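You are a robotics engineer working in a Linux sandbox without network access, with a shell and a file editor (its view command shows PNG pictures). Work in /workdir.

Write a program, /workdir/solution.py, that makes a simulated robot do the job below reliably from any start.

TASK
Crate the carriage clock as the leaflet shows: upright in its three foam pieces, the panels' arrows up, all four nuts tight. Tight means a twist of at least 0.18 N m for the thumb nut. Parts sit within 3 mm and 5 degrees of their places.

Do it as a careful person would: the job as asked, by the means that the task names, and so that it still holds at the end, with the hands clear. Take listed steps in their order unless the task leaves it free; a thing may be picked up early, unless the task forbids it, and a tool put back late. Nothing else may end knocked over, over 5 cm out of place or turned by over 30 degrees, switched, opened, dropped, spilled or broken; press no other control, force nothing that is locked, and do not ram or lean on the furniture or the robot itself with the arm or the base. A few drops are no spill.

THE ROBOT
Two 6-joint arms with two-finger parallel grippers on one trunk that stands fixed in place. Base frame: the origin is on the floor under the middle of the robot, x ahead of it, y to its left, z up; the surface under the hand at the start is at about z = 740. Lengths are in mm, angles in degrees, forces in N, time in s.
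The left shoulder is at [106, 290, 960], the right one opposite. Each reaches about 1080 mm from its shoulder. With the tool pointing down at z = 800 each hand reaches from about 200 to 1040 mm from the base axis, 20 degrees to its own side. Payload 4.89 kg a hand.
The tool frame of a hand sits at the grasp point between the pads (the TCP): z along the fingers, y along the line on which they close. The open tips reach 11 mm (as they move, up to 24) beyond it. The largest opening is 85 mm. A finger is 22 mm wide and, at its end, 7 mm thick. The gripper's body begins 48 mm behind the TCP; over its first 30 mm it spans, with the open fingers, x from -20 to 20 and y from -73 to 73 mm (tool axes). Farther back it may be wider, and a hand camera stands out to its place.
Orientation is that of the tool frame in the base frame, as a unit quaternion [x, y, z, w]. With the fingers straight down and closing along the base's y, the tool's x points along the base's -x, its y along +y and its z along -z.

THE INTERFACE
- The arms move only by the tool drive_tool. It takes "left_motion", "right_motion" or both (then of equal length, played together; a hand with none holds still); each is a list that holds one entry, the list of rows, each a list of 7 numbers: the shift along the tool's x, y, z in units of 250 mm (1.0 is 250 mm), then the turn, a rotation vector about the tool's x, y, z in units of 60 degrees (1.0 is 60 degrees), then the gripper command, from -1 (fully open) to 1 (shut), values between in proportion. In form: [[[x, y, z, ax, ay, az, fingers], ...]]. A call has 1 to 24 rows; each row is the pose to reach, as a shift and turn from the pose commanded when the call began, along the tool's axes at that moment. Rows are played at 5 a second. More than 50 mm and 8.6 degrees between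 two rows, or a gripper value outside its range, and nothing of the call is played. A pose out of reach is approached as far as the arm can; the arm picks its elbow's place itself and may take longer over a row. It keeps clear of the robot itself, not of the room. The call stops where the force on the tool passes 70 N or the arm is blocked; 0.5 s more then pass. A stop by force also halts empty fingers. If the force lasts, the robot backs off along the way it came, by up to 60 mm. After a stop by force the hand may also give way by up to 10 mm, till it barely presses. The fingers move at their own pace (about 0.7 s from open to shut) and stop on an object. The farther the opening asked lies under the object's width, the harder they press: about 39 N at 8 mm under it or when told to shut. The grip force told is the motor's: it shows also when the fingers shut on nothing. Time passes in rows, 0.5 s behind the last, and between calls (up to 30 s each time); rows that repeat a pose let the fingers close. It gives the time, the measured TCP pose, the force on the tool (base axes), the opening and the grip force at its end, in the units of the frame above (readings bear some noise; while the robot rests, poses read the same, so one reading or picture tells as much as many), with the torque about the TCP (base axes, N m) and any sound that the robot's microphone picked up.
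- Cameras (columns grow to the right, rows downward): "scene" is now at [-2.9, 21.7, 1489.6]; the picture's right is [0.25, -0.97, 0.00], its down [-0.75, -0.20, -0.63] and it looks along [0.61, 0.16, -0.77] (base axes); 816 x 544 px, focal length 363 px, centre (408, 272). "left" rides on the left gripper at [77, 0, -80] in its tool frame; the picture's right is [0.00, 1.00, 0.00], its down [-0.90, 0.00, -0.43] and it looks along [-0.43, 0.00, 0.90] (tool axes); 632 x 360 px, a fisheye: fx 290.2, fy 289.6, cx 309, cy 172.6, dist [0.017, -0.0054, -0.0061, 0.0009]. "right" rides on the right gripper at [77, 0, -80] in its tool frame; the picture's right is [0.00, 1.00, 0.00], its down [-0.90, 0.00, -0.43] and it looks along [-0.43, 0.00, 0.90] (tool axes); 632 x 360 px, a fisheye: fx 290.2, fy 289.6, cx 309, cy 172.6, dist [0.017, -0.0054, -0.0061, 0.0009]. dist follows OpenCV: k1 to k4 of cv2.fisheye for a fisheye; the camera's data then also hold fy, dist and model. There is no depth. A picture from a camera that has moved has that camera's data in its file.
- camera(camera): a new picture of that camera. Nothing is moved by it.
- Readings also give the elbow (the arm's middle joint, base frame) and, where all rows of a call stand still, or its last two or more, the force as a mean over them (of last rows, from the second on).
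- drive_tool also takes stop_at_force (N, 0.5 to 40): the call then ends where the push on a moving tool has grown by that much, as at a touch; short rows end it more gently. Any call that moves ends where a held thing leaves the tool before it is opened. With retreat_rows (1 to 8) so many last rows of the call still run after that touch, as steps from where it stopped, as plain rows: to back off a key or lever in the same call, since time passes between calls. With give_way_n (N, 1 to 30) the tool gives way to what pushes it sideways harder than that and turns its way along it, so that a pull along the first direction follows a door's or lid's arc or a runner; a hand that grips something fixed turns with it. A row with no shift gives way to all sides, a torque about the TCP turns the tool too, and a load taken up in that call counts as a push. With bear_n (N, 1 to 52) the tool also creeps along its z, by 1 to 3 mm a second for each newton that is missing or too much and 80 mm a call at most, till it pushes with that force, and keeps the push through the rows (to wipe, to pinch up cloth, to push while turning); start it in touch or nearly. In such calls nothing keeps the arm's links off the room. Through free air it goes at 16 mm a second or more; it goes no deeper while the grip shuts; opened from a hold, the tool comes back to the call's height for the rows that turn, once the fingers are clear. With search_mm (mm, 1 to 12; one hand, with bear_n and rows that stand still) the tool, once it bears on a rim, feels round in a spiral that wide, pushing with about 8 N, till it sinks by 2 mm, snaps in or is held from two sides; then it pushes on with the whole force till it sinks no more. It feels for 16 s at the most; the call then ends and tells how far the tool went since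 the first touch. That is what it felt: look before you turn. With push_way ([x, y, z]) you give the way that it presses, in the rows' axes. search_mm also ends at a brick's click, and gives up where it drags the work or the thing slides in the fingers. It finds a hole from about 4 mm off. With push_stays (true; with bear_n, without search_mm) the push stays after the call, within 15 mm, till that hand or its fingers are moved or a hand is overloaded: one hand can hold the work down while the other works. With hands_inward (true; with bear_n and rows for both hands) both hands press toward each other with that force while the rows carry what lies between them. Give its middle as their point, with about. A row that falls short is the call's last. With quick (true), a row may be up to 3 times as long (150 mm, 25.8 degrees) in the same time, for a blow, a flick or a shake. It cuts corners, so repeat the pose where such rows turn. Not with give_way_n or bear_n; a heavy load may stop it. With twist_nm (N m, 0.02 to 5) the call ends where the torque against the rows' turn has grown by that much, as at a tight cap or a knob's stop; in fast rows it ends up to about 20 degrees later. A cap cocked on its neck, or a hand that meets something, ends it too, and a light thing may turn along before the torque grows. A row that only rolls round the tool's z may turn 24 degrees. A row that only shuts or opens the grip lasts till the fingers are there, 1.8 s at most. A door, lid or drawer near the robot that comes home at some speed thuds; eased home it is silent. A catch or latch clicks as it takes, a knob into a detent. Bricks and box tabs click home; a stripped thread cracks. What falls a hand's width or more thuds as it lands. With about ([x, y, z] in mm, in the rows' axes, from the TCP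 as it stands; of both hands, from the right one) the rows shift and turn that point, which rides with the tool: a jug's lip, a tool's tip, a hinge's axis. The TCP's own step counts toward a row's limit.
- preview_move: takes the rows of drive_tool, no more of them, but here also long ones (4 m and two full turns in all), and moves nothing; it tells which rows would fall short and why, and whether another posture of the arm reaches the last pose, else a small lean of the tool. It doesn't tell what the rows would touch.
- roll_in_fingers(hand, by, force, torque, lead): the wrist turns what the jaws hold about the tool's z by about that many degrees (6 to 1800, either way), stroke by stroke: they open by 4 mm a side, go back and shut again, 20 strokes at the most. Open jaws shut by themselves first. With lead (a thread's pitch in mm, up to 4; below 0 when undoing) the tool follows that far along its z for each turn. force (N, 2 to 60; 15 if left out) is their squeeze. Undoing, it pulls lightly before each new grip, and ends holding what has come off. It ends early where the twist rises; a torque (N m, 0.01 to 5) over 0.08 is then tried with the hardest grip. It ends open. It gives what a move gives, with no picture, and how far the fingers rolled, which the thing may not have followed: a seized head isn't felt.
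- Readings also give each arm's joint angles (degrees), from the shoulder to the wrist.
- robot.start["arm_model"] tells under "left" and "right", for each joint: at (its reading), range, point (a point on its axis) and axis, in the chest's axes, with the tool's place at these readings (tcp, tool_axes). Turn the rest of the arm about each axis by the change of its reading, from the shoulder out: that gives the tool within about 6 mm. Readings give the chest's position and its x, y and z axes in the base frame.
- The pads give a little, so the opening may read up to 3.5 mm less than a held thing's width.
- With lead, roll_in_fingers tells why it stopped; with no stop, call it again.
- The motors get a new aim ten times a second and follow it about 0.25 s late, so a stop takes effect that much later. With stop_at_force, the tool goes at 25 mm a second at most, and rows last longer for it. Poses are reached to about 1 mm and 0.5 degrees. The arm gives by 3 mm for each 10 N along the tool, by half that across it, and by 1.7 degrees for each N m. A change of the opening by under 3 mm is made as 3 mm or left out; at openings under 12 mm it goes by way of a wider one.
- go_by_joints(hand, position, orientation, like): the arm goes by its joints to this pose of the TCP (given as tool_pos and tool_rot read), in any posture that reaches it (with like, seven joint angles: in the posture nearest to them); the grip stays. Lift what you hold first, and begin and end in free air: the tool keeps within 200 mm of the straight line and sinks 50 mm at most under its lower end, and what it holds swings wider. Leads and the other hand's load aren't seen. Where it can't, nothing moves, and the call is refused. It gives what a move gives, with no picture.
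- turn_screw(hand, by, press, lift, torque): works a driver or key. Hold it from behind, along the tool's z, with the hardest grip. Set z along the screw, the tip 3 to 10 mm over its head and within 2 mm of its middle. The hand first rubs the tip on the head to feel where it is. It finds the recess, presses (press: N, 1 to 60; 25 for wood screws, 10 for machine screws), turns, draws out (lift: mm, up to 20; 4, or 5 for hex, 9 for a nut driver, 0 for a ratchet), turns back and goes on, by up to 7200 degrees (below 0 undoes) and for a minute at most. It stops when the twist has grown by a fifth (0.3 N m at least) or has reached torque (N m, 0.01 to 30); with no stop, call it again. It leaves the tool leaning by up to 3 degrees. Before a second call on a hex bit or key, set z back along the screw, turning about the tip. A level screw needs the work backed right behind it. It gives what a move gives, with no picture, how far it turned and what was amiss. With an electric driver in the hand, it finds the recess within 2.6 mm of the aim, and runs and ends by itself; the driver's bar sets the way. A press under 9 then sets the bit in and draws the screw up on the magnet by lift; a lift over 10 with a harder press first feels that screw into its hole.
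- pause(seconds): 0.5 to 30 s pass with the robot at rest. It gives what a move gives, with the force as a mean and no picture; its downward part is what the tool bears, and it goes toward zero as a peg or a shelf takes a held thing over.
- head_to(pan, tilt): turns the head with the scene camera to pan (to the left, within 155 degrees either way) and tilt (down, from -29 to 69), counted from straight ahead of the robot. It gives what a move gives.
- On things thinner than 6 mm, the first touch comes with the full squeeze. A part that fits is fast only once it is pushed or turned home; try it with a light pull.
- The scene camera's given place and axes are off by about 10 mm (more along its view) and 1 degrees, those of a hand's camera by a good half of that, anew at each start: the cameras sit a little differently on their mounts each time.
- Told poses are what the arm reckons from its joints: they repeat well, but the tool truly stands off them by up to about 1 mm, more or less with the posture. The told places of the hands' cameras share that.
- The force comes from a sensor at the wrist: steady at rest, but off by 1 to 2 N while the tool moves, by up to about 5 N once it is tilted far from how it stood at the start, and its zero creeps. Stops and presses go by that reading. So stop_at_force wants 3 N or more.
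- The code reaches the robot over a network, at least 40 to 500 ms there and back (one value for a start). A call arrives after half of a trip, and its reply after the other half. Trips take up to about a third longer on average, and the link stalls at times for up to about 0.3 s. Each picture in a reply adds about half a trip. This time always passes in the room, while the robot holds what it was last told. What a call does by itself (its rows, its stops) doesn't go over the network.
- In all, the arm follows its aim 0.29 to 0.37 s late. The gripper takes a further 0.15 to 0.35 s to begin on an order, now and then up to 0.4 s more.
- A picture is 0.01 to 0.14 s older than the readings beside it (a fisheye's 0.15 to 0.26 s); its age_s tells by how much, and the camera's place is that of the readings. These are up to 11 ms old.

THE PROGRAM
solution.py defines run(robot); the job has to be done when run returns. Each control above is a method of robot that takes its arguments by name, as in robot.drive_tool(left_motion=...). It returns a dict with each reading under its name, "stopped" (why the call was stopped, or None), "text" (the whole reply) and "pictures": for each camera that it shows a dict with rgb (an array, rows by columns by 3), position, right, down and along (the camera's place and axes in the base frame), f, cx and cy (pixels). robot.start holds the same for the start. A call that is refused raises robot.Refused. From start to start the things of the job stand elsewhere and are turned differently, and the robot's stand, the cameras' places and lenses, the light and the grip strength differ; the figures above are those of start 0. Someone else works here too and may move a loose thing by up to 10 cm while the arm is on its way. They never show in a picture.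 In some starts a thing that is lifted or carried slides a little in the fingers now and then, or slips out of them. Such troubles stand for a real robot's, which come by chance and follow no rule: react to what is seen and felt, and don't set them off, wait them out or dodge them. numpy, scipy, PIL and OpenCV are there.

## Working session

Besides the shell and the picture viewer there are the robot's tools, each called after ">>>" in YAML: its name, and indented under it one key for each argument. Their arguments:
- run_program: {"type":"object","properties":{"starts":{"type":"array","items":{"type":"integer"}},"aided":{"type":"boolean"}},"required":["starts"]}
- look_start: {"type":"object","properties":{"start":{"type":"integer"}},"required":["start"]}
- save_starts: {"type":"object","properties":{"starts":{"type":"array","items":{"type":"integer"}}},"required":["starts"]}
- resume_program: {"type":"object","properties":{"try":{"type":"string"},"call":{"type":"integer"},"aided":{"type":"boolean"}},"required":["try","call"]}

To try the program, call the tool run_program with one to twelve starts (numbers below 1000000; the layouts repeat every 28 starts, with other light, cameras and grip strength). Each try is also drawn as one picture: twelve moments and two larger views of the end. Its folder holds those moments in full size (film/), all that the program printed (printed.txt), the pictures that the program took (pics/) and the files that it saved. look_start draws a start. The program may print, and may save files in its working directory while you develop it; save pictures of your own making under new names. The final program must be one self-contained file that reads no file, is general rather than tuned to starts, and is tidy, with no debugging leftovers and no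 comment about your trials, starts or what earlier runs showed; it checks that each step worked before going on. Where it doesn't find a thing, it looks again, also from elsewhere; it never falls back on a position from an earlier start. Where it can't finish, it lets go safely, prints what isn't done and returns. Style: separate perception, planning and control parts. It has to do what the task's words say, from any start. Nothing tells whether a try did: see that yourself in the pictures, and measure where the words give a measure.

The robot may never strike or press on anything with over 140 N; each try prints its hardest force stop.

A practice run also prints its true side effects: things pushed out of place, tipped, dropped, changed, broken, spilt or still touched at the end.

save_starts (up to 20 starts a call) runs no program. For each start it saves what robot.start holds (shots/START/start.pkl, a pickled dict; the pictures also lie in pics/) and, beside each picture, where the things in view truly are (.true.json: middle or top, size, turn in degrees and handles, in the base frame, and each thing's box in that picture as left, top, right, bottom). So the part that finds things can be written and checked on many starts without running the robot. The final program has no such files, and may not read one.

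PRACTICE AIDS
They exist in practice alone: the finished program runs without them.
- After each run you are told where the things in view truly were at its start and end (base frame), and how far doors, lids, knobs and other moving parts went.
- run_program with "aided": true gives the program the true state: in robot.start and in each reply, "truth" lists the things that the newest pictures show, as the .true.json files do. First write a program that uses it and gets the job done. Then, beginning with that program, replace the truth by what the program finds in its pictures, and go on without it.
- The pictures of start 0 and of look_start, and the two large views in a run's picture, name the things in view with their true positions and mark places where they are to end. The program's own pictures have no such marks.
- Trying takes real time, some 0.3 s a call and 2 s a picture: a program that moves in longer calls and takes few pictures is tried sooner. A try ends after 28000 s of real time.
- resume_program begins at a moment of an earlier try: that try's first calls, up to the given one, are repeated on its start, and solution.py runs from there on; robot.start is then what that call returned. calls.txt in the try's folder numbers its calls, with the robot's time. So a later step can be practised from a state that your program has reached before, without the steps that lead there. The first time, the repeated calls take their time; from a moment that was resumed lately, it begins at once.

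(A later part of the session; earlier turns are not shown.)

```bash
cd /workdir; cat src/e_reach.py src/g_routes.py src/h_control.py; cat dev/head.py dev/build.py dev/collect.py dev/tfind.py dev/vfind.py dev/dv.py dev/show.py dev/py
```

```text
from c_camera import *


# ======================================================================
# Planning: what the arms can reach
# ======================================================================

class Chain:
    """The kinematics of one arm, in the base frame."""

    MARGINS = np.array([5.0, 5.0, 14.0, 5.0, 5.0, 6.0])

    def __init__(self, model, chest):
        self.moving = [k for k, (low, high) in enumerate(model["range"]) if low < high]
        self.zero = np.array(model["at"])[self.moving]
        self.low, self.high = np.array(model["range"])[self.moving].T
        self.points = apply(chest, model["point"])[self.moving]
        self.axes = unit(np.array(model["axis"])[self.moving] @ chest[:3, :3].T)
        self.tool = chest @ pose(model["tcp"], np.transpose(model["tool_axes"]))
        self.yaw_signs = np.sign([self.axes[0, 2], -self.axes[5] @ self.tool[:3, 2]])

    def forward(self, joints):
        """The tool's pose, and a point and the direction of each joint's axis."""
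        turns = spin(self.axes * (joints - self.zero)[:, None])
        T, points, axes = np.eye(4), [], []
        for point, axis, turn in zip(self.points, self.axes, turns):
            points.append(apply(T, point))
            axes.append(T[:3, :3] @ axis)
            T = T @ pose(point - turn @ point, turn)
        return T @ self.tool, np.array(points), np.array(axes)

    def solve(self, target):
        """Joint angles for a tool pose, in the posture of the start; None where it is out of reach."""
        joints = self.zero.copy()
        joints[5] += self.yaw_signs[1] * wrap(heading_of(target) - heading_of(self.tool))
        for _ in range(25):
            T, points, axes = self.forward(joints)
            error = np.concatenate([target[:3, 3] - T[:3, 3], 4 * rotvec_of(target[:3, :3] @ T[:3, :3].T)])
            if np.abs(error).max() < 1.0:
                joints[5] = wrap(joints[5])
                inside = (joints > self.low + self.MARGINS) & (joints < self.high - self.MARGINS)
                return joints if inside.all() else None
            J = np.vstack([np.radians(np.cross(axes, T[:3, 3] - points)).T, 4 * axes.T])
            step = np.linalg.solve(J.T @ J + 0.02 * np.eye(6), J.T @ error)
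            joints = joints + step * min(1.0, 25.0 / np.abs(step).max())
            joints[2] = max(joints[2], 8.0)
        return None

    def turn_between(self, start, goal):
        """The change of heading that takes the wrist from one pose to another without unwinding."""
        turn = wrap(heading_of(goal) - heading_of(start))
        a, b = self.solve(start), self.solve(goal)
        if a is None or b is None:
            return turn
        by_joints = self.yaw_signs @ (b - a)[[0, 5]]
        return by_joints + wrap(turn - by_joints)
from e_reach import *


def leg(start, goal, turn, step):
    """Tool poses along a straight line, eased at both ends, with the heading changing by the given turn."""
    heading, lean, swing = heading_of(start), lean_of(start), lean_of(goal) - lean_of(start)
    way = goal[:3, 3] - start[:3, 3]
    rows = max(np.linalg.norm(way) / step, (abs(turn) + np.linalg.norm(swing)) / 7.5)
    speeds = np.ones(max(1, math.ceil(rows)))
    if rows > 0.3:
        speeds = np.concatenate([[0.4], speeds, [0.4, 0.1]])
    return [tool_pose(start[:3, 3] + share * way, heading + share * turn, lean + share * swing)
            for share in np.cumsum(speeds) / speeds.sum()]
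from g_routes import *


# ======================================================================
# Control: the arms
# ======================================================================

class Link:
    """The robot's calls, and its newest readings."""

    def __init__(self, robot):
        self.robot = robot
        self.readings = dict(robot.start)

    def call(self, name, **arguments):
        reply = getattr(self.robot, name)(**arguments)
        self.readings.update(reply)
        return reply

    def drive(self, paths, **options):
        """Play a list of tool poses for one arm or each of both; tells why it stopped early, if it did."""
        count = max(map(len, paths.values()))
        calls = -(-count // 20)
        for part in np.array_split(np.arange(count), calls):
            motions = {f"{arm.side}_motion": [arm.rows([path[min(k, len(path) - 1)] for k in part])]
                       for arm, path in paths.items()}
            stopped = self.call("drive_tool", **motions, **options)["stopped"]
            if stopped:
                return stopped
        return None


class Arm:
    """One arm with its gripper and camera."""

    def __init__(self, link, side):
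        self.link, self.side = link, side
        start = link.readings
        self.chain = Chain(start["arm_model"][side], pose(start["chest position"], np.transpose(start["chest axes"])))
        self.mount = Mount()
        self.grip = -1.0
        self.load = None

    def reading(self, name):
        return self.link.readings[f"{self.side}_{name}"]

    @property
    def tool(self):
        return pose(self.reading("tool_pos"), Rotation.from_quat(self.reading("tool_rot")).as_matrix())

    @property
    def opening(self):
        return float(self.reading("grip_width"))

    def rows(self, path):
        steps = inv(self.tool) @ np.array(path)
        return [[*map(float, step[:3, 3] / 250), *map(float, rotvec_of(step) / 60), self.grip] for step in steps]

    def path_to(self, *waypoints, step=45.0):
        path, start = [], self.tool
        for goal in waypoints:
            path += leg(start, goal, self.chain.turn_between(start, goal), step)
            start = goal
        return path

    def move(self, *waypoints, step=45.0, **options):
        return self.link.drive({self: self.path_to(*waypoints, step=step)}, **options)

    def settle(self, goal):
        """Move to a pose in free air, and take out what the move leaves over."""
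        for _ in range(3):
            distance, angle = gap(self.tool, goal)
            if (distance < 0.25 and angle < 0.12) or self.move(goal):
                return

    def touch(self, goal, force=4.0, step=5.0):
        """Move in a straight line until the goal or a touch."""
        start = self.tool
        count = max(1, math.ceil(gap(start, goal)[0] / step))
        return self.link.drive({self: [blend(start, goal, k / count) for k in range(1, count + 1)]}, stop_at_force=force)

    def ask_opening(self, opening):
        """Set the opening that the fingers take with the next move."""
        self.grip = float(np.clip(1 - 2 * opening / 85.0, -1, 1))

    def set_opening(self, opening):
        self.ask_opening(opening)
        self.link.drive({self: [self.tool] * 2})

    def look(self):
        picture = self.link.call("camera", camera=self.side)["pictures"][self.side]
        return View(picture, self.mount, self.tool, self.opening)
import pickle, time, json, os
np.set_printoptions(suppress=True,precision=2,linewidth=170)
KIND={'crate base':'base','foam cradle':'cradle','foam collar':'collar','foam pad':'pad','carriage clock':'clock','corner post':'post','side panel':'panel','crate top':'top','clamp bar':'bar'}
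LOG=open('log.txt','w')
def note(*a): print(*a,file=LOG,flush=True)
class Rec:
    def __init__(s,robot): s.robot=robot; s.start=robot.start; s.n=0; s.Refused=robot.Refused
    def __getattr__(s,name):
        def f(**kw):
            r=getattr(s.robot,name)(**kw); s.n+=1
            if name!='camera':
                h='left' if 'left_motion' in kw or kw.get('hand')=='left' else 'right'
                note('   #%d'%s.n,name[:5],h[0],{k:v for k,v in kw.items() if 'motion' not in k and k!='hand'} or '',len(kw.get(h+'_motion',[[]])[0]),'t',r['t'],r[h+'_tool_pos'],'F',r[h+'_force'],'M',r[h+'_ft_torque'],'w',r[h+'_grip_width'],r[h+'_finger_force'],r['stopped'] or '', {k:v for k,v in r.items() if not k.startswith(('left','right','chest','head')) and k not in('t','text','stopped','pictures','truth')} or '')
            return r
        return f
NV=[0]
def dump(view,bodies,name):
    NV[0]+=1
    pickle.dump((view.rgb,view.lens.__dict__,view.mount.T,view.tool,view.opening,[(b.kind,b.T,b.on_hand) for b in bodies]),open('v%03d_%s.pkl'%(NV[0],name),'wb'))
    note('  view',NV[0],name)
def in_hand_cov(held,spread):
    A=inv(held.T); Ad=np.zeros((6,6)); R=A[:3,:3]; p=A[:3,3]
    Ad[:3,:3]=R; Ad[3:,3:]=R; Ad[:3,3:]=np.radians(np.array([[0,-p[2],p[1]],[p[2],0,-p[0]],[-p[1],p[0],0]])@R)
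    return Ad@np.diag(np.square(spread))@Ad.T
GR={'cradle':(0,-44.25,37.5,34,18),'collar':(0,-44.25,37.5,54,12),'clock':(0,0,47,67,30),'post':(0,0,30,55,19),'panel':(0,0,6,109,19),'pad':(0,0,33,20,17),'top':(0,0,18,20,12.5),'bar':(0,0,24,12,10.5),'nut':(0,0,28,14,12)}
"""build.py [--final] [extra.py ...]: concatenate src modules (+ dev extras) into solution.py"""
import sys,glob,re,os
final='--final' in sys.argv
extras=[a for a in sys.argv[1:] if not a.startswith('--')]
out=[]
for f in sorted(glob.glob('/workdir/src/[a-z]_*.py'))+extras:
    s=open(f).read()
    s=re.sub(r'^from (?:[a-z]_\w+) import \*\n+','',s,flags=re.M)
    if final: s=''.join(l for l in s.splitlines(True) if not l.rstrip().endswith('# dev'))
    out.append(s.strip('\n')+'\n')
open('/workdir/solution.py','w').write('\n\n'.join(out))
compile(open('/workdir/solution.py').read(),'solution.py','exec')
print('built',sum(o.count('\n') for o in out),'lines')
import pickle
def run(robot):
    link=Link(robot); L,R=Arm(link,'left'),Arm(link,'right'); log=[]
    def shot(a,name):
        r=link.call('camera',camera=a.side)
        log.append(dict(name=name,hand=a.side,pic=r['pictures'][a.side],T=a.tool,w=a.opening,truth=r.get('truth')))
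    def near(a,x,y,lean,z=1050):
        while True:
            T=tool_pose((x,y,z),0,(0,lean,0))
            if a.chain.solve(T) is not None: return T
            x-=15
    rows=[(470,12),(620,8),(780,0)]
    for i,y in enumerate((600,390,180)):
        for x,lean in rows[::1 if i%2==0 else -1]:
            link.drive({L:L.path_to(near(L,x,y,lean)),R:R.path_to(near(R,x,y-560,lean))})
            shot(L,'s%d_%d'%(x,y)); shot(R,'s%d_%d'%(x,y-560))
    truth={(t['name'],tuple(t['centre'])):t for l in log for t in l['truth']}
    link.drive({L:L.path_to(tool_pose((400,650,1080))),R:R.path_to(tool_pose((520,-200,1050)))})
    for t in truth.values():
        if t['name']=='corner post' and t['tilt']:
            for h in (-60,0,60):
                T=tool_pose((t['centre'][0],t['centre'][1],935),h)
                if R.chain.solve(T) is None: continue
                R.move(shifted(T,UP*30),T); shot(R,'c%d'%h)
            R.move(shifted(R.tool,UP*70))
    pickle.dump(log,open('log.pkl','wb'))
    pickle.dump({k:v for k,v in robot.start.items() if k!='pictures'},open('start.pkl','wb'))
from dv import *
from d_finding import *
def prep(s):
    V,M=load(SURVEYS[s]+'/log.pkl'); S=[v for v in V if v.name[0]=='s']
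    for h in M:
        vs=[v for v in S if v.hand==h]; M[h].pads=calibrate_on_fingers(vs); calibrate_tint(vs)
    return S,M,V
def compare(b,tl):
    ts=[t for t in tl if KIND[t['name']]==b.kind]
    if not ts: return ''
    c=apply(b.world,(0,0,b.shape.centre[2]))
    t=min(ts,key=lambda t:np.linalg.norm(c-t['centre'])); e=np.linalg.norm(c-t['centre'])
    per={'base':90,'cradle':90,'collar':90,'pad':180,'bar':180,'panel':180}.get(b.kind,360)
    tilt=tilt_of(b.world); dt=min(abs(tilt-t['tilt']),abs(180-tilt-t['tilt']) if b.kind=='post' else 999)
    dy=abs(wrap(yaw_of(b.world)-t['yaw'],per)) if t['tilt']<8 else 0
    return ' !!BAD(%.0fmm,y%.0f,t%.0f@%s)'%(e,dy,dt,np.int_(t['centre'])) if e>4.5 or dy>3 or dt>3 else ''
if __name__=='__main__':
  for s in map(int,sys.argv[1:]):
    t0=time.time(); S,M,V=prep(s); F=Finder(S); B=[]; tl=truth_list(s); out=[]
    F.add_missing(B,list(LOOKS)[:7],SURE)
    fit({**{m:MOUNT_SPREAD for m in M.values()},**{b:RESTING for b in B}},S,fixed=M['left'].pads+M['right'].pads,arm_spread=ARM_SPREAD,reaches=(4,3,2))
    F.add_missing(B,LOOKS,SURE); F.add_missing(B,LOOKS,LIKELY)
    for k,l in LOOKS.items():
        f=[b for b in B if b.kind==k]; o=['%.2f%s'%(b.worth,compare(b,tl)) for b in f if b.worth<SURE or compare(b,tl)]
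        if o or len(f)<l.count: out.append('%s[%s]%s'%(k,' '.join(o),'' if len(f)==l.count else ' !!MISSING %d'%(l.count-len(f))))
    print(s,'%.0fs'%(time.time()-t0),*out,flush=True)
    pickle.dump(([(b.kind,b.T) for b in B],{h:(M[h].T,M[h].tint) for h in M}),open('/tmp/found%d.pkl'%s,'wb'))
"""vfind.py layout:x,y,z ...  crops of the best 4 views round a point, with found bodies"""
from tfind import *
ims=[]
for a in sys.argv[1:]:
    s,p=a.split(':'); s=int(s); p=np.array(eval(p),float)
    V,M=load(SURVEYS[s]+'/log.pkl'); S=[v for v in V if v.name[0]=='s']
    bs,ms=pickle.load(open('/tmp/found%d.pkl'%s,'rb')); B=[Body(k,T) for k,T in bs]
    for h in M: M[h].T,M[h].tint=ms[h]
    for v in best_views(Body('nut',pose(p)),S,5):
        u=np.clip(v.project(p),60,v.lens.size-60); v.name='L%d'%s
        ims.append(overlay(v,B,3,(u[0]-60,u[1]-60,u[0]+60,u[1]+60)))
grid(ims,'/tmp/a.png',5)
import sys,pickle,json,time,glob
sys.path.insert(0,'/workdir/src'); sys.path.insert(0,'/workdir/dev')
from c_camera import *
np.set_printoptions(suppress=True,precision=2,linewidth=170)
KIND={'crate base':'base','foam cradle':'cradle','foam collar':'collar','foam pad':'pad','carriage clock':'clock','corner post':'post','side panel':'panel','crate top':'top','clamp bar':'bar'}
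def truth_list(s):
    T={}
    for c in ['scene','left','right']:
        for t in json.load(open(f'/workdir/shots/{s%28}/pics/000_{c}.true.json'))['things']: T[(t['name'],tuple(t['centre']))]=t
    return list(T.values())
def truth_bodies(tl,tilted=False):
    B=[]
    for t in tl:
        k=KIND[t['name']]
        if t['tilt'] and not tilted: continue
        c=t['centre']; B.append(Body(k,flat_pose(c[0],c[1],c[2] if k=='post' else t['foot_top_z'][0],t['yaw'])))
    return B
def load(f):
    L=pickle.load(open(f,'rb')); M={'left':Mount(),'right':Mount()}
    V=[]
    for l in L:
        v=View(l['pic'],M[l['hand']],l['T'],l['w']); v.name=l['name']; v.hand=l['hand']; v.l=l; V.append(v)
    return V,M
def overlay(v,bodies,sc=2,crop=None,others=()):
    im=cv2.resize(v.rgb[:,:,::-1].copy(),None,fx=sc,fy=sc,interpolation=cv2.INTER_CUBIC)
    for b in bodies:
        if b.only_in not in (None,v): continue
        m=match_edges(b,v,list(bodies)+list(others),2)
        if m is None: continue
        for p,a in zip(v.project(m.points),m.agreement()):
            q=((p+.5)*sc-.5)*16
            cv2.circle(im,(int(q[0]),int(q[1])),14,(0,255,0) if a>.4 else (255,0,255),-1,cv2.LINE_AA,4)
    if crop is not None: x0,y0,x1,y1=[int(c*sc) for c in crop]; im=im[y0:y1,x0:x1].copy()
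    cv2.putText(im,str(getattr(v,'name','')),(5,20),0,.6,(0,255,255),2)
    return im
def grid(ims,out,cols=2):
    h=max(i.shape[0] for i in ims);w=max(i.shape[1] for i in ims)
    o=[cv2.copyMakeBorder(i,0,h-i.shape[0],0,w-i.shape[1],0) for i in ims]
    while len(o)%cols: o.append(o[0]*0)
    cv2.imwrite(out,np.vstack([np.hstack(o[i:i+cols]) for i in range(0,len(o),cols)]))
def rect(v,T,half,res=0.25,dots=10):
    g=np.arange(-half,half,res)+res/2; X,Y=np.meshgrid(g,-g)
    uv=v.project(apply(T,np.stack([X,Y,0*X],-1))).astype(np.float32)
    o=cv2.remap(np.ascontiguousarray(v.rgb[:,:,::-1]),uv[...,0],uv[...,1],cv2.INTER_CUBIC)
    if dots:
      for k in range(-int(half//dots)*dots,int(half),dots):
        for a in range(-int(half//dots)*dots,int(half),dots):
            cv2.circle(o,(int((k+half)/res),int((half-a)/res)),1,(255,0,0) if a and k else (0,0,255),-1)
    return o
def dims(ms,kind):
    """least squares on the plane coordinates of a shape"""
    rows=[];keys={}
    for m in ms:
        if m.body.kind!=kind: continue
        s=m.body.shape; g=m.gradient@m.body.pose_in(m.view)[:3,:3]
        w=step_weight(m.strengths)*np.exp(-.5*(m.offsets/1.5)**2); k=w.argmax(1)
        for i,ix in enumerate(m.index):
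            if s.bulge[ix] or np.allclose(s.normals[ix,0],s.normals[ix,1]): continue
            r={}
            for n in s.normals[ix]:
                ax=int(np.abs(n).argmax()); c=round(s.points[ix,ax],2); sg=1 if ax==2 else np.sign(c)
                key=('xyz'[ax],float(c if ax==2 else abs(c))); keys.setdefault(key,len(keys)); r[keys[key]]=g[i,ax]*sg
            rows.append((r,m.offsets[i,k[i]],w[i,k[i]]))
    A=np.zeros((len(rows),len(keys)));b=np.array([r[1] for r in rows]);w=np.array([r[2] for r in rows])
    for i,r in enumerate(rows):
        for k,x in r[0].items(): A[i,k]=x
    H=A.T*w@A+np.eye(len(keys))*.3; x=np.linalg.solve(H,A.T*w@b); sd=np.sqrt(np.diag(np.linalg.inv(H)))
    print(kind,' '.join('%s%g>%.1f(%.1f)'%(k[0],k[1],k[1]+x[i],sd[i]) for k,i in sorted(keys.items())))
def lens_check(ms,B,M):
    """joint linear solve incl. focal scale, cx, cy, k1"""
    nb=len(B); A=[];y=[];W=[]
    for m in ms:
        v=m.view; J=np.zeros((len(m.index),6*nb+10)); k=B.index(m.body)
        J[:,6*k:6*k+6]=twist_rows(m.body.pose_in(v),m.points,m.gradient); J[:,6*nb:6*nb+6]=-twist_rows(v.camera,m.points,m.gradient)
        px=v.project(m.points); tan=unit(v.project(m.points+.5*m.body.shape.tangents[m.index]@m.body.T[:3,:3].T)-px); n=tan[:,::-1]*(-1,1)
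        d=px-v.lens.middle; r2=(d**2).sum(1)/290**2
        J[:,-4]=(n*d).sum(1)/100; J[:,-3:-1]=n; J[:,-1]=(n*d).sum(1)*r2/100
        w=step_weight(m.strengths)*np.exp(-.5*(m.offsets/1.)**2); p=(np.arange(len(J)),w.argmax(1))
        A.append(J);y.append(m.offsets[p]);W.append(w[p])
    A=np.vstack(A);y=np.concatenate(y);W=np.concatenate(W)
    P=1/np.concatenate([np.tile([30,30,.05,.01,.01,20],nb),MOUNT_SPREAD,[1,3,3,1]])**2
    H=A.T*W@A+np.diag(P); x=np.linalg.solve(H,A.T*W@y)
    print('lens f%,cx,cy,k1%',x[-4:],'sd',np.sqrt(np.diag(np.linalg.inv(H)))[-4:],'mount',x[-10:-4],'rms',np.sqrt((W*y*y).sum()/W.sum()),np.sqrt((W*(y-A@x)**2).sum()/W.sum()))
SURVEYS={int(d.split('start')[1])%28:d for d in sorted(glob.glob('/workdir/runs/005_*'))+sorted(glob.glob('/workdir/runs/01[01]_*'))}
"""show.py RUNDIR n1 n2 ... [-s scale] [-c cols] [-r raw]: overlay dumps into /tmp/a.png"""
from dv import *
def load_dump(f):
    rgb,lens,mT,tool,w,bs=pickle.load(open(f,'rb'))
    v=View.__new__(View); v.rgb=rgb; v.lens=Lens.__new__(Lens); v.lens.__dict__=lens; v.mount=Mount(); v.mount.T=mT; v.tool=tool; v.opening=w; v.name=f.split('/')[-1][:-4]
    return v,[Body(k,T,oh) for k,T,oh in bs if k in SHAPES]
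def get(d,n): return load_dump(glob.glob(f'/workdir/runs/{d}/v{int(n):03d}_*.pkl')[0])
if __name__=='__main__':
    a=sys.argv[1:]; o={'-s':'1.5','-c':'2','-r':'0','-x':''}
    for k in o:
        if k in a: i=a.index(k); o[k]=a[i+1]; del a[i:i+2]
    ims=[];d=None
    for n in a:
        if '_' in n: d=n; continue
        v,B=get(d,n); ims.append(overlay(v,B if o['-r']=='0' else [],float(o['-s']),eval(o['-x']) if o['-x'] else None))
    grid(ims,'/tmp/a.png',int(o['-c']))
#!/bin/bash
cd /workdir; PYTHONDONTWRITEBYTECODE=1 PYTHONPATH=/workdir/dev:/workdir/src:$PYTHONPATH exec python "$@"
```

```bash
cd /workdir; cat dev/exp1.py dev/exp2.py; ls runs; ls shots/0 shots/0/* | head -30
```

```text
import pickle, time, json, os
np.set_printoptions(suppress=True,precision=2,linewidth=170)
KIND={'crate base':'base','foam cradle':'cradle','foam collar':'collar','foam pad':'pad','carriage clock':'clock','corner post':'post','side panel':'panel','crate top':'top','clamp bar':'bar'}
LOG=open('log.txt','w')
def note(*a): print(*a,file=LOG,flush=True)
class Rec:
    def __init__(s,robot): s.robot=robot; s.start=robot.start; s.n=0; s.Refused=robot.Refused
    def __getattr__(s,name):
        def f(**kw):
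            r=getattr(s.robot,name)(**kw); s.n+=1
            if name!='camera':
                h='left' if 'left_motion' in kw or kw.get('hand')=='left' else 'right'
                note('   #%d'%s.n,name[:5],h[0],{k:v for k,v in kw.items() if 'motion' not in k and k!='hand'} or '',len(kw.get(h+'_motion',[[]])[0]),'t',r['t'],r[h+'_tool_pos'],'F',r[h+'_force'],'M',r[h+'_ft_torque'],'w',r[h+'_grip_width'],r[h+'_finger_force'],r['stopped'] or '', {k:v for k,v in r.items() if not k.startswith(('left','right','chest','head')) and k not in('t','text','stopped','pictures','truth')} or '')
            return r
        return f
NV=[0]
def dump(view,bodies,name):
    NV[0]+=1
    pickle.dump((view.rgb,view.lens.__dict__,view.mount.T,view.tool,view.opening,[(b.kind,b.T,b.on_hand) for b in bodies]),open('v%03d_%s.pkl'%(NV[0],name),'wb'))
    note('  view',NV[0],name)
def in_hand_cov(held,spread):
    A=inv(held.T); Ad=np.zeros((6,6)); R=A[:3,:3]; p=A[:3,3]
    Ad[:3,:3]=R; Ad[3:,3:]=R; Ad[:3,3:]=np.radians(np.array([[0,-p[2],p[1]],[p[2],0,-p[0]],[-p[1],p[0],0]])@R)
    return Ad@np.diag(np.square(spread))@Ad.T
GR={'cradle':(0,-44.25,37.5,34,18),'collar':(0,-44.25,37.5,54,12),'clock':(0,0,47,67,30),'post':(0,0,30,55,19),'panel':(0,0,6,109,19),'pad':(0,0,33,20,17),'top':(0,0,18,20,12.5),'bar':(0,0,24,12,10.5),'nut':(0,0,28,14,12)}
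def run(robot):
    rec=Rec(robot); link=Link(rec); L,R=Arm(link,'left'),Arm(link,'right')
    B=[]
    for t in robot.start['truth']:
        k=KIND[t['name']]; c=t['centre']; B.append(Body(k,flat_pose(c[0],c[1],c[2] if k=='post' else t['foot_top_z'][0],t['yaw'])))
    base=[b for b in B if b.kind=='base'][0]
    base.T=base.T@flat_pose(0,0,0,wrap(-90-yaw_of(base.T))-wrap(-90-yaw_of(base.T),90))
    park={L:tool_pose((400,650,1080)),R:tool_pose((450,-480,1080))}
    V={L:[],R:[]}
    for (x,yl,yr,hl,hr) in [(480,560,60,0,0),(620,330,-170,30,-30),(480,140,-360,-30,30)]:
        link.drive({L:L.path_to(tool_pose((x,yl,1050),hl)),R:R.path_to(tool_pose((x,yr,1050),hr))})
        for a in V: V[a].append(a.look())
    for a in V:
        pads=calibrate_on_fingers(V[a])
        fit({a.mount:MOUNT_SPREAD,**{b:RESTING for b in B if b.kind!='panel'}},V[a],others=B,fixed=pads,arm_spread=ARM_SPREAD)
        note(a.side,twist_between(NOMINAL_MOUNT,a.mount.T))
    fit({b:(5,5,.5,3,.3,5) for b in B if b.kind=='panel'},V[R],others=B)
    placed=[]
    def travel(a,goal,z=1040):
        T=a.tool
        z=max(z,T[2,3],goal[2,3])
        r=a.move(shifted(T,UP*(z-T[2,3])),shifted(goal,UP*(z-goal[2,3])),goal)
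        a.settle(goal)
    def job(a,part,slot,sym,entry,gyaws,z=1040):
        k=part.kind; x,y,w,top,depth=GR[k]
        best=None
        for gy in gyaws:
            G=flat_pose(0,0,0,gy)@tool_pose((x,y,top-depth+tip_reach(w)))
            for sy in range(0,360,sym):
                S=slot@flat_pose(0,0,0,sy); P=part.T@G; Q=base.T@S@G
                if any(a.chain.solve(shifted(t,UP*u)) is None for t,u in((P,0),(P,100),(Q,0),(Q,entry+15))): continue
                c=abs(heading_of(P))+2*abs(heading_of(Q))-30*clearance(hand_shape(round(w+14)),P,[b for b in B if b is not part])-30*clearance(hand_shape(round(w+8)),Q,[b for b in B if b is not part])
                if best is None or c<best[0]: best=(c,G,S,gy,sy)
        if best is None: note('no plan',k); return False
        c,G,S,gy,sy=best
        note('==',k,a.side,'call',rec.n,c,gy,sy,heading_of(part.T@G),heading_of(base.T@S@G))
        a.ask_opening(w+14)
        for up in (depth+50,depth+8):
            goal=shifted(part.T@G,UP*up)
            travel(a,goal,z) if up>depth+20 else a.settle(goal)
            v=a.look(); T0=part.T.copy()
            fit({part:RESTING if k!='panel' else (3,3,.5,2,.3,3)},[v],others=B); dump(v,[part],k+'_pick')
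            note('  part',twist_between(T0,part.T),round(part.support,2))
        a.settle(shifted(part.T@G,UP*up))
        a.touch(part.T@G)
        a.set_opening(0)
        a.move(shifted(a.tool,UP*30),step=12)
        held=Body(k,inv(G),True); B.remove(part)
        v=a.look(); T0=held.T.copy(); fit({held:in_hand_cov(held,(2,.4,2,.5,3,.7))},[v],others=B); dump(v,[held],k+'_held')
        note('  held',twist_between(pose(),held.T@inv(T0)),round(held.support,2))
        def aim():
            T=base.T@S
            if k=='panel':
                ps=sorted([p for p in placed if p.kind=='post'],key=lambda p:np.linalg.norm(p.centre-T[:3,3]))[:2]
                tops=[apply(p.T,(0,0,55)) for p in ps]
                note('  posts',[apply(inv(T),t) for t in tops],[round(wrap(yaw_of(inv(T)@p.T),90),1) for p in ps])
                m=apply(inv(T),np.mean(tops,0)); T=T@pose((m[0],m[1],0))
            return T@inv(held.T)
        travel(a,shifted(aim(),UP*(entry+25)),z)
        for up in (5,5):
            v=a.look(); T0=held.T.copy(); B0=base.T.copy()
            fit({held:in_hand_cov(held,(2,.4,2,.5,3,.7)),base:(2,2,.5,.1,.1,1),**{p:(1.5,1.5,.5,.3,.3,2) for p in placed}},[v],others=B); dump(v,[held,base]+placed,k+'_over')
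            note('  held',twist_between(pose(),held.T@inv(T0)),round(held.support,2),'base',twist_between(B0,base.T),round(base.support,2))
            a.settle(shifted(aim(),UP*(entry+up)))
        goal=aim()
        r=a.touch(shifted(goal,UP*(entry-8)),4,2.5)
        if not r: r=a.touch(shifted(goal,UP*4),6) if entry>14 else None
        if not r: r=a.touch(shifted(goal,UP*-1.5),4,1.5)
        note('  above seat',(a.tool-goal)[:3,3],r)
        if (a.tool-goal)[2,3]>6:
            v=a.look(); dump(v,[held,base]+placed,k+'_stuck')
            rr=link.drive({a:[a.tool]*2},bear_n=10,search_mm=3); note(link.readings['text'][-600:])
            r=a.touch(goal,6); note('  above seat',(a.tool-goal)[:3,3],r)
        a.set_opening(w+8)
        a.move(shifted(a.tool,UP*max(60,975-a.tool[2,3])),step=20)
        part.T=base.T@S; B.append(part); placed.append(part)
        v=a.look(); fit({base:(2,2,.5,.1,.1,1),**{p:(1.5,1.5,.5,.3,.3,2) for p in placed[:-1]},part:(3,3,2,1,1,3)},[v],others=B); dump(v,[base]+placed,k+'_done')
        note('  result',twist_between(base.T@S,part.T),round(part.support,2))
        pickle.dump((rec.n,[(b.kind,b.T,b in placed) for b in B],L.mount.T,R.mount.T),open('state_%02d.pkl'%len(placed),'wb'))
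        return True
    def of(k): return [b for b in B if b.kind==k and b not in placed]
    def use(a):
        o=R if a is L else L
        o.ask_opening(85); travel(o,park[o])
    use(L)
    job(L,of('cradle')[0],flat_pose(0,0,26),90,146,(0,90,180,270))
    job(L,of('clock')[0],flat_pose(0,0,38),360,22,(0,90,180,270))
    job(L,of('collar')[0],flat_pose(0,0,60),90,112,(0,90,180,270))
    use(R)
    for i,(x,y) in enumerate(ROD_XY): job(R,of('post')[0],flat_pose(x,y,81,90*i),360,146,(0,90,180,270),1055)
    for x,y,yw in [(0,68,0),(-68,0,90),(68,0,90),(0,-68,0)]: job(R,of('panel')[0],flat_pose(x,y,26,yw),180,110,(0,180),1055)
    use(L)
    job(L,of('pad')[0],flat_pose(0,0,114),180,58,(90,270))
    use(R)
    job(R,of('top')[0],flat_pose(0,0,136),180,36,(0,180),1020)
    for y in (68,-68): job(R,of('bar')[0],flat_pose(0,y,142),180,30,(0,180),1000)
import pickle, time, json, os
np.set_printoptions(suppress=True,precision=2,linewidth=170)
KIND={'crate base':'base','foam cradle':'cradle','foam collar':'collar','foam pad':'pad','carriage clock':'clock','corner post':'post','side panel':'panel','crate top':'top','clamp bar':'bar'}
LOG=open('log.txt','w')
def note(*a): print(*a,file=LOG,flush=True)
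class Rec:
    def __init__(s,robot): s.robot=robot; s.start=robot.start; s.n=0; s.Refused=robot.Refused
    def __getattr__(s,name):
        def f(**kw):
            r=getattr(s.robot,name)(**kw); s.n+=1
            if name!='camera':
                h='left' if 'left_motion' in kw or kw.get('hand')=='left' else 'right'
                note('   #%d'%s.n,name[:5],h[0],{k:v for k,v in kw.items() if 'motion' not in k and k!='hand'} or '',len(kw.get(h+'_motion',[[]])[0]),'t',r['t'],r[h+'_tool_pos'],'F',r[h+'_force'],'M',r[h+'_ft_torque'],'w',r[h+'_grip_width'],r[h+'_finger_force'],r['stopped'] or '', {k:v for k,v in r.items() if not k.startswith(('left','right','chest','head')) and k not in('t','text','stopped','pictures','truth')} or '')
            return r
        return f
NV=[0]
def dump(view,bodies,name):
    NV[0]+=1
    pickle.dump((view.rgb,view.lens.__dict__,view.mount.T,view.tool,view.opening,[(b.kind,b.T,b.on_hand) for b in bodies]),open('v%03d_%s.pkl'%(NV[0],name),'wb'))
    note('  view',NV[0],name)
def in_hand_cov(held,spread):
    A=inv(held.T); Ad=np.zeros((6,6)); R=A[:3,:3]; p=A[:3,3]
    Ad[:3,:3]=R; Ad[3:,3:]=R; Ad[:3,3:]=np.radians(np.array([[0,-p[2],p[1]],[p[2],0,-p[0]],[-p[1],p[0],0]])@R)
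    return Ad@np.diag(np.square(spread))@Ad.T
GR={'cradle':(0,-44.25,37.5,34,18),'collar':(0,-44.25,37.5,54,12),'clock':(0,0,47,67,30),'post':(0,0,30,55,19),'panel':(0,0,6,109,19),'pad':(0,0,33,20,17),'top':(0,0,18,20,12.5),'bar':(0,0,24,12,10.5),'nut':(0,0,28,14,12)}
def run(robot):
    rec=Rec(robot); link=Link(rec); L,R=Arm(link,'left'),Arm(link,'right')
    B=[]
    for t in robot.start['truth']:
        k=KIND[t['name']]; c=t['centre']; B.append(Body(k,flat_pose(c[0],c[1],c[2] if k=='post' else t['foot_top_z'][0],t['yaw'])))
    base=[b for b in B if b.kind=='base'][0]
    base.T=base.T@flat_pose(0,0,0,wrap(-90-yaw_of(base.T))-wrap(-90-yaw_of(base.T),90))
    park={L:tool_pose((400,650,1080)),R:tool_pose((450,-480,1080))}
    V={L:[],R:[]}
    for (x,yl,yr,hl,hr) in [(480,560,60,0,0),(620,330,-170,30,-30),(480,140,-360,-30,30)]:
        link.drive({L:L.path_to(tool_pose((x,yl,1050),hl)),R:R.path_to(tool_pose((x,yr,1050),hr))})
        for a in V: V[a].append(a.look())
    for a in V:
        pads=calibrate_on_fingers(V[a])
        fit({a.mount:MOUNT_SPREAD,**{b:RESTING for b in B if b.kind!='panel'}},V[a],others=B,fixed=pads,arm_spread=ARM_SPREAD)
        note(a.side,twist_between(NOMINAL_MOUNT,a.mount.T))
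    fit({b:(5,5,.5,3,.3,5) for b in B if b.kind=='panel'},V[R],others=B)
    placed=[]
    def travel(a,goal,z=1040):
        T=a.tool
        z=max(z,T[2,3],goal[2,3])
        r=a.move(shifted(T,UP*(z-T[2,3])),shifted(goal,UP*(z-goal[2,3])),goal)
        a.settle(goal)

    def of(k): return [b for b in B if b.kind==k]
    travel(R,park[R])
    a=L
    def raw(d,n=1):
        Rm=a.tool[:3,:3]; v=Rm.T@np.array(d,float)/250
        link.call('drive_tool',left_motion=[[[float(x) for x in v*k/n]+[0,0,0,a.grip] for k in range(1,n+1)]])
        return a.tool[:3,3]
    a.move(tool_pose((600,250,980)))
    P0=a.tool[:3,3].copy(); c=np.zeros(3); out=[]
    seq=[(0,0,0)]*2+[(.25,0,0)]*12+[(-.25,0,0)]*12+[(0,.25,0)]*10+[(0,0,.25)]*10+[(0,0,10),(0,0,-10)]*4+[(0,0,0)]*2
    for d in seq:
        c+=d; p=raw(d)-P0; out.append((c.copy(),p.copy(),a.reading('joint angles')))
        note('cmd',c,'got',p,'err',p-c,rotvec_of(a.tool[:3,:3]@DOWN),a.reading('joint angles'))
    for k in ('cradle','collar'):
        part=of(k)[0]; x,y,w,top,depth=GR[k]
        Gs=[flat_pose(0,0,0,gy)@tool_pose((x,y,top-depth+tip_reach(w))) for gy in (0,90,180,270)]
        G=min(Gs,key=lambda G:abs(heading_of(part.T@G)))
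        a.ask_opening(50); travel(a,shifted(part.T@G,UP*40))
        for op in (36,34.5,32):
            v=a.look(); T0=part.T.copy(); fit({part:RESTING},[v],others=B); note('part',twist_between(T0,part.T),part.support)
            a.move(shifted(part.T@G,UP*25)); a.move(part.T@G,step=10)
            a.set_opening(op); a.move(shifted(a.tool,UP*25),step=8)
            link.call('pause',seconds=2)
            held=Body(k,inv(a.tool)@shifted(part.T,UP*25),True); dump(a.look(),[held],k+'_%g'%op)
            a.move(shifted(part.T@G,UP*0.5),step=8); a.set_opening(50); a.move(shifted(a.tool,UP*40))
        v=a.look(); T0=part.T.copy(); fit({part:RESTING},[v],others=B); note('part',twist_between(T0,part.T),part.support)
        G=pose((0,0,G[2,3]),G[:3,:3])
        a.ask_opening(15); a.move(shifted(part.T@G,UP*25)); a.set_opening(15); a.touch(part.T@G)
        for op in (22,26,30,34,38,41): a.set_opening(op)
        a.move(shifted(a.tool,UP*25),step=8)
        held=Body(k,inv(a.tool)@shifted(part.T,UP*25),True); dump(a.look(),[held],k+'_in')
        a.move(shifted(part.T@G,UP*0.5),step=8); a.set_opening(15); a.move(shifted(a.tool,UP*40))
    # nut
    a.ask_opening(44); travel(a,tool_pose((base.T[0,3]-100,base.T[1,3]+60,1000)))
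    v=a.look(); r=v.rgb.astype(float); m=((r[...,0]>2.2*r[...,1])&(r[...,0]>70)).astype(np.uint8)
    n,lab,st,cen=cv2.connectedComponentsWithStats(m)
    P=[v.hits_plane(cen[i],752) for i in range(1,n) if st[i,4]>200]; P=[p for p in P if p[0]<base.T[0,3]-90]
    note(P); p=min(P,key=lambda p:np.linalg.norm(p[:2]-a.tool[:2,3]))
    nut=Body('nut',flat_pose(p[0],p[1],740)); G=tool_pose((0,0,2+tip_reach(28)))
    for up in (60,25):
        travel(a,shifted(nut.T@G,UP*up),900); v=a.look(); fit({nut:(5,5,.3,.05,.05,.05)},[v],others=B,reaches=(12,8,4,2)); dump(v,[nut],'nut'); note(nut.T[:3,3],nut.support)
    a.move(shifted(nut.T@G,UP*25)); a.touch(nut.T@G); a.touch(shifted(nut.T@G,UP*-6),3,1); a.move(nut.T@G)
    a.set_opening(0); a.move(shifted(a.tool,UP*30),step=12)
    held=Body('nut',inv(G),True); S=flat_pose(-68,-68,172)
    aim=lambda: pose(apply(base.T,S[:3,3])-DOWN@held.T[:3,3],DOWN)
    travel(a,shifted(aim(),UP*25),1000)
    for up in (4,4):
        v=a.look(); fit({held:in_hand_cov(held,(2,.4,2,.5,2,.1)),base:(2,2,.5,.1,.1,1)},[v],others=B); dump(v,[held,base],'nut_over'); note(held.T[:3,3],held.support)
        a.move(shifted(aim(),UP*up))
    note('aim',aim()[:3,3])
    a.touch(shifted(aim(),UP*-12),3,1); dump(a.look(),[held,base],'nut_touch')
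    for by,lead in ((360,1),(360,1),(720,1.5),(720,1.5),(1440,2),(1800,2)):
        r=link.call('roll_in_fingers',hand='left',by=by,lead=lead,torque=0.25)
        note([l for l in r['text'].split('\n') if not l.startswith(('left_','right','chest','head'))])
        a.grip=-1; v=a.look(); nut.T=base.T@flat_pose(-68,-68,0); nut.T[2,3]=a.tool[2,3]-tip_reach(28)-2
        fit({nut:(1,1,6,.1,.1,.1)},[v],others=B,reaches=(14,10,6,3,2)); dump(v,[nut,base],'nut_roll'); note('nut z',nut.T[2,3]-740,nut.support)
003_start0
004_start11
004_start12
005_start0
005_start1
005_start10
005_start11
005_start2
005_start3
005_start4
005_start5
005_start6
005_start7
005_start8
005_start9
006_start12
006_start9
007_start9
008_start9
009_start9
010_start12
010_start13
010_start14
010_start15
010_start16
010_start17
010_start18
010_start19
010_start20
010_start21
010_start22
010_start23
011_start24
011_start25
011_start26
011_start27
011_start28
011_start29
011_start30
011_start31
011_start32
011_start34
011_start35
011_start36
shots/0/start.pkl

shots/0:
pics
start.pkl

shots/0/pics:
000_left.json
000_left.png
000_left.true.json
000_right.json
000_right.png
000_right.true.json
000_scene.json
000_scene.png
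000_scene.true.json
```

View /workdir/start0/pics/000_scene.png

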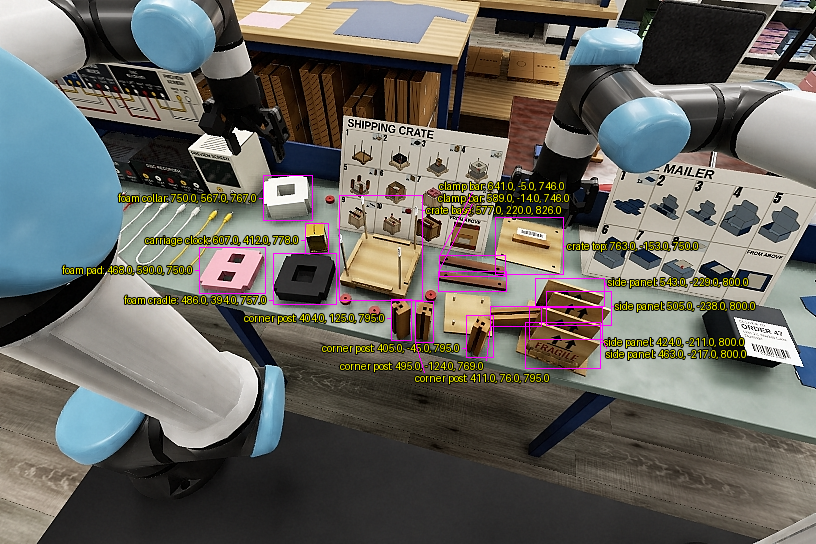

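```bash
cd /workdir; df -h . /tmp | cat; du -sh runs; ls runs/006_start9 | head -8; ls runs/006_start9/pics | wc -l; ls runs/006_start9/pics | head -8; ls runs/006_start9/*.pkl | wc -l; head -5 runs/006_start9/calls.txt; ls /tmp/found*.pkl | wc -l; grep -v '^   #' runs/006_start9/log.txt | sed -n '60,125p'
```

```text
Filesystem      Size  Used Avail Use% Mounted on
/dev/vda        252G  3.1G   79G   4% /
/dev/vda        252G  3.1G   79G   4% /
1.4G	runs
calls.txt
film
film.png
log.txt
pics
printed.txt
solution.py
state_01.pkl
222
000_left.json
000_left.png
000_right.json
000_right.png
000_scene.json
000_scene.png
002_left.json
002_left.png
117
1 3.4 s drive_tool
2 3.5 s camera
3 3.6 s camera
4 6.2 s drive_tool
5 6.3 s camera
28
  view 20 post_pick
  part [-0.33  0.8   0.07 -0.01  0.01 -0.07] 0.89
  view 21 post_pick
  part [ 0.2   0.09  0.3  -0.01  0.   -0.35] 0.86
  view 22 post_held
  held [ 0.02 -0.01 -0.13 -0.09  0.13 -0.15] 0.88
  view 23 post_over
  held [ 0.02  0.   -0.04  0.03 -0.04  0.07] 0.88 base [-0.67 -0.08 -0.11  0.03  0.03  0.09] 0.68
  view 24 post_over
  held [ 0.06  0.02 -0.07  0.04  0.01 -0.04] 0.87 base [ 0.42 -0.09  0.29  0.02 -0.01 -0.2 ] 0.68
  above seat [-0.35  0.14 -0.47] None
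  view 25 post_done
  result [ 0.7  -0.9  -0.33 -0.3   0.13 -0.22] 0.85
== post right call 166 -529.0344083162006 0 0 153.14665574003183 -0.011117019746850691
  view 26 post_pick
  part [-0.1  -0.03 -0.15 -0.01 -0.01  0.43] 0.87
  view 27 post_pick
  part [-0.07 -0.14  0.23 -0.01 -0.   -0.12] 0.87
  view 28 post_held
  held [ 0.52  0.03 -0.17  0.37 -0.38  0.06] 0.86
  view 29 post_over
  held [-0.27  0.08  0.27  0.1   0.01  0.03] 0.78 base [-0.21 -0.14  0.1   0.    0.05  0.09] 0.66
  view 30 post_over
  held [-0.04  0.01  0.04  0.02  0.05 -0.04] 0.82 base [-0.13  0.21  0.23 -0.03  0.05  0.09] 0.65
  above seat [-0.05 -0.2  92.31] stopped in row 12 (right hand): the force on the tool changed by as much as was asked; the commanded pose now lies on the row's line, as far along as the tool got
  view 31 post_stuck
n force: [-0.66, -0.8, 5.19]
right_ft_torque: [-0.07, 0.0, -0.01]
right_grip_width: 30.0
right_finger_force: 36.8
right_joint angles: [32.7, 21.7, 0.0, 92.0, 114.0, 89.9, 32.3]
right_elbow: [189.1, -329.0, 1354.8]
right joints allow a turn about the tool's z of: [140.0, -200.0]
the right tool went since the first touch: [0.3, -0.5, -11.0]
chest position: [-0.2, 0.1, 959.8]
chest axes: [[1.0, 0.0, 0.0001], [0.0, 1.0, 0.0], [-0.0001, 0.0, 1.0]]
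head pan, tilt: [9.8, 50.5]
stopped in row 2 (right hand): it sank and bears again, or is held from two sides; the commanded pose is now the measured one
  above seat [ 0.65 -0.8  75.21] stopped in row 3 (right hand): the force on the tool changed by as much as was asked; the commanded pose now lies on the row's line, as far along as the tool got
  view 32 post_done
  result [-4.36 -0.5  -0.39  0.3  -1.45 -0.44] 0.25
== post right call 204 -573.984128339099 270 0 -140.7198338379773 0.27482287626956425
  view 33 post_pick
  part [ 0.02 -0.06 -0.12 -0.    0.02  0.57] 0.82
  view 34 post_pick
  part [ 0.05 -0.23  0.15 -0.   -0.    0.14] 0.81
  view 35 post_held
  held [-0.39 -0.07  0.45 -0.15  0.31 -0.25] 0.86
  view 36 post_over
  held [ 0.03  0.02 -0.04  0.01  0.   -0.06] 0.86 base [-0.98  2.81  0.02  0.01 -0.    0.94] 0.36
  view 37 post_over
  held [-0.06  0.04  0.03  0.03  0.14 -0.07] 0.85 base [ 1.24 -0.76  0.07  0.01 -0.01  0.03] 0.48
  above seat [  0.14  -0.12 144.6 ] stopped in row 6 (right hand): the force on the tool changed by as much as was asked; the commanded pose now lies on the row's line, as far along as the tool got
  view 38 post_stuck
rce: [-0.45, -0.17, 4.91]
right_ft_torque: [-0.07, -0.04, -0.02]
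right_grip_width: 30.0
right_finger_force: 37.0
right_joint angles: [27.0, 35.1, 0.0, 70.6, 106.1, 90.3, 26.0]
right_elbow: [275.0, -303.1, 1308.1]
right joints allow a turn about the tool's z of: [150.0, -200.0]
the right tool went since the first touch: [-0.7, -1.9, -67.1]
chest position: [-0.2, 0.1, 959.8]
chest axes: [[1.0, 0.0, 0.0002], [0.0, 1.0, 0.0], [-0.0002, 0.0, 1.0]]
head pan, tilt: [9.8, 50.5]
stopped in row 2 (right hand): it sank and bears again, or is held from two sides; the commanded pose is now the measured one
```

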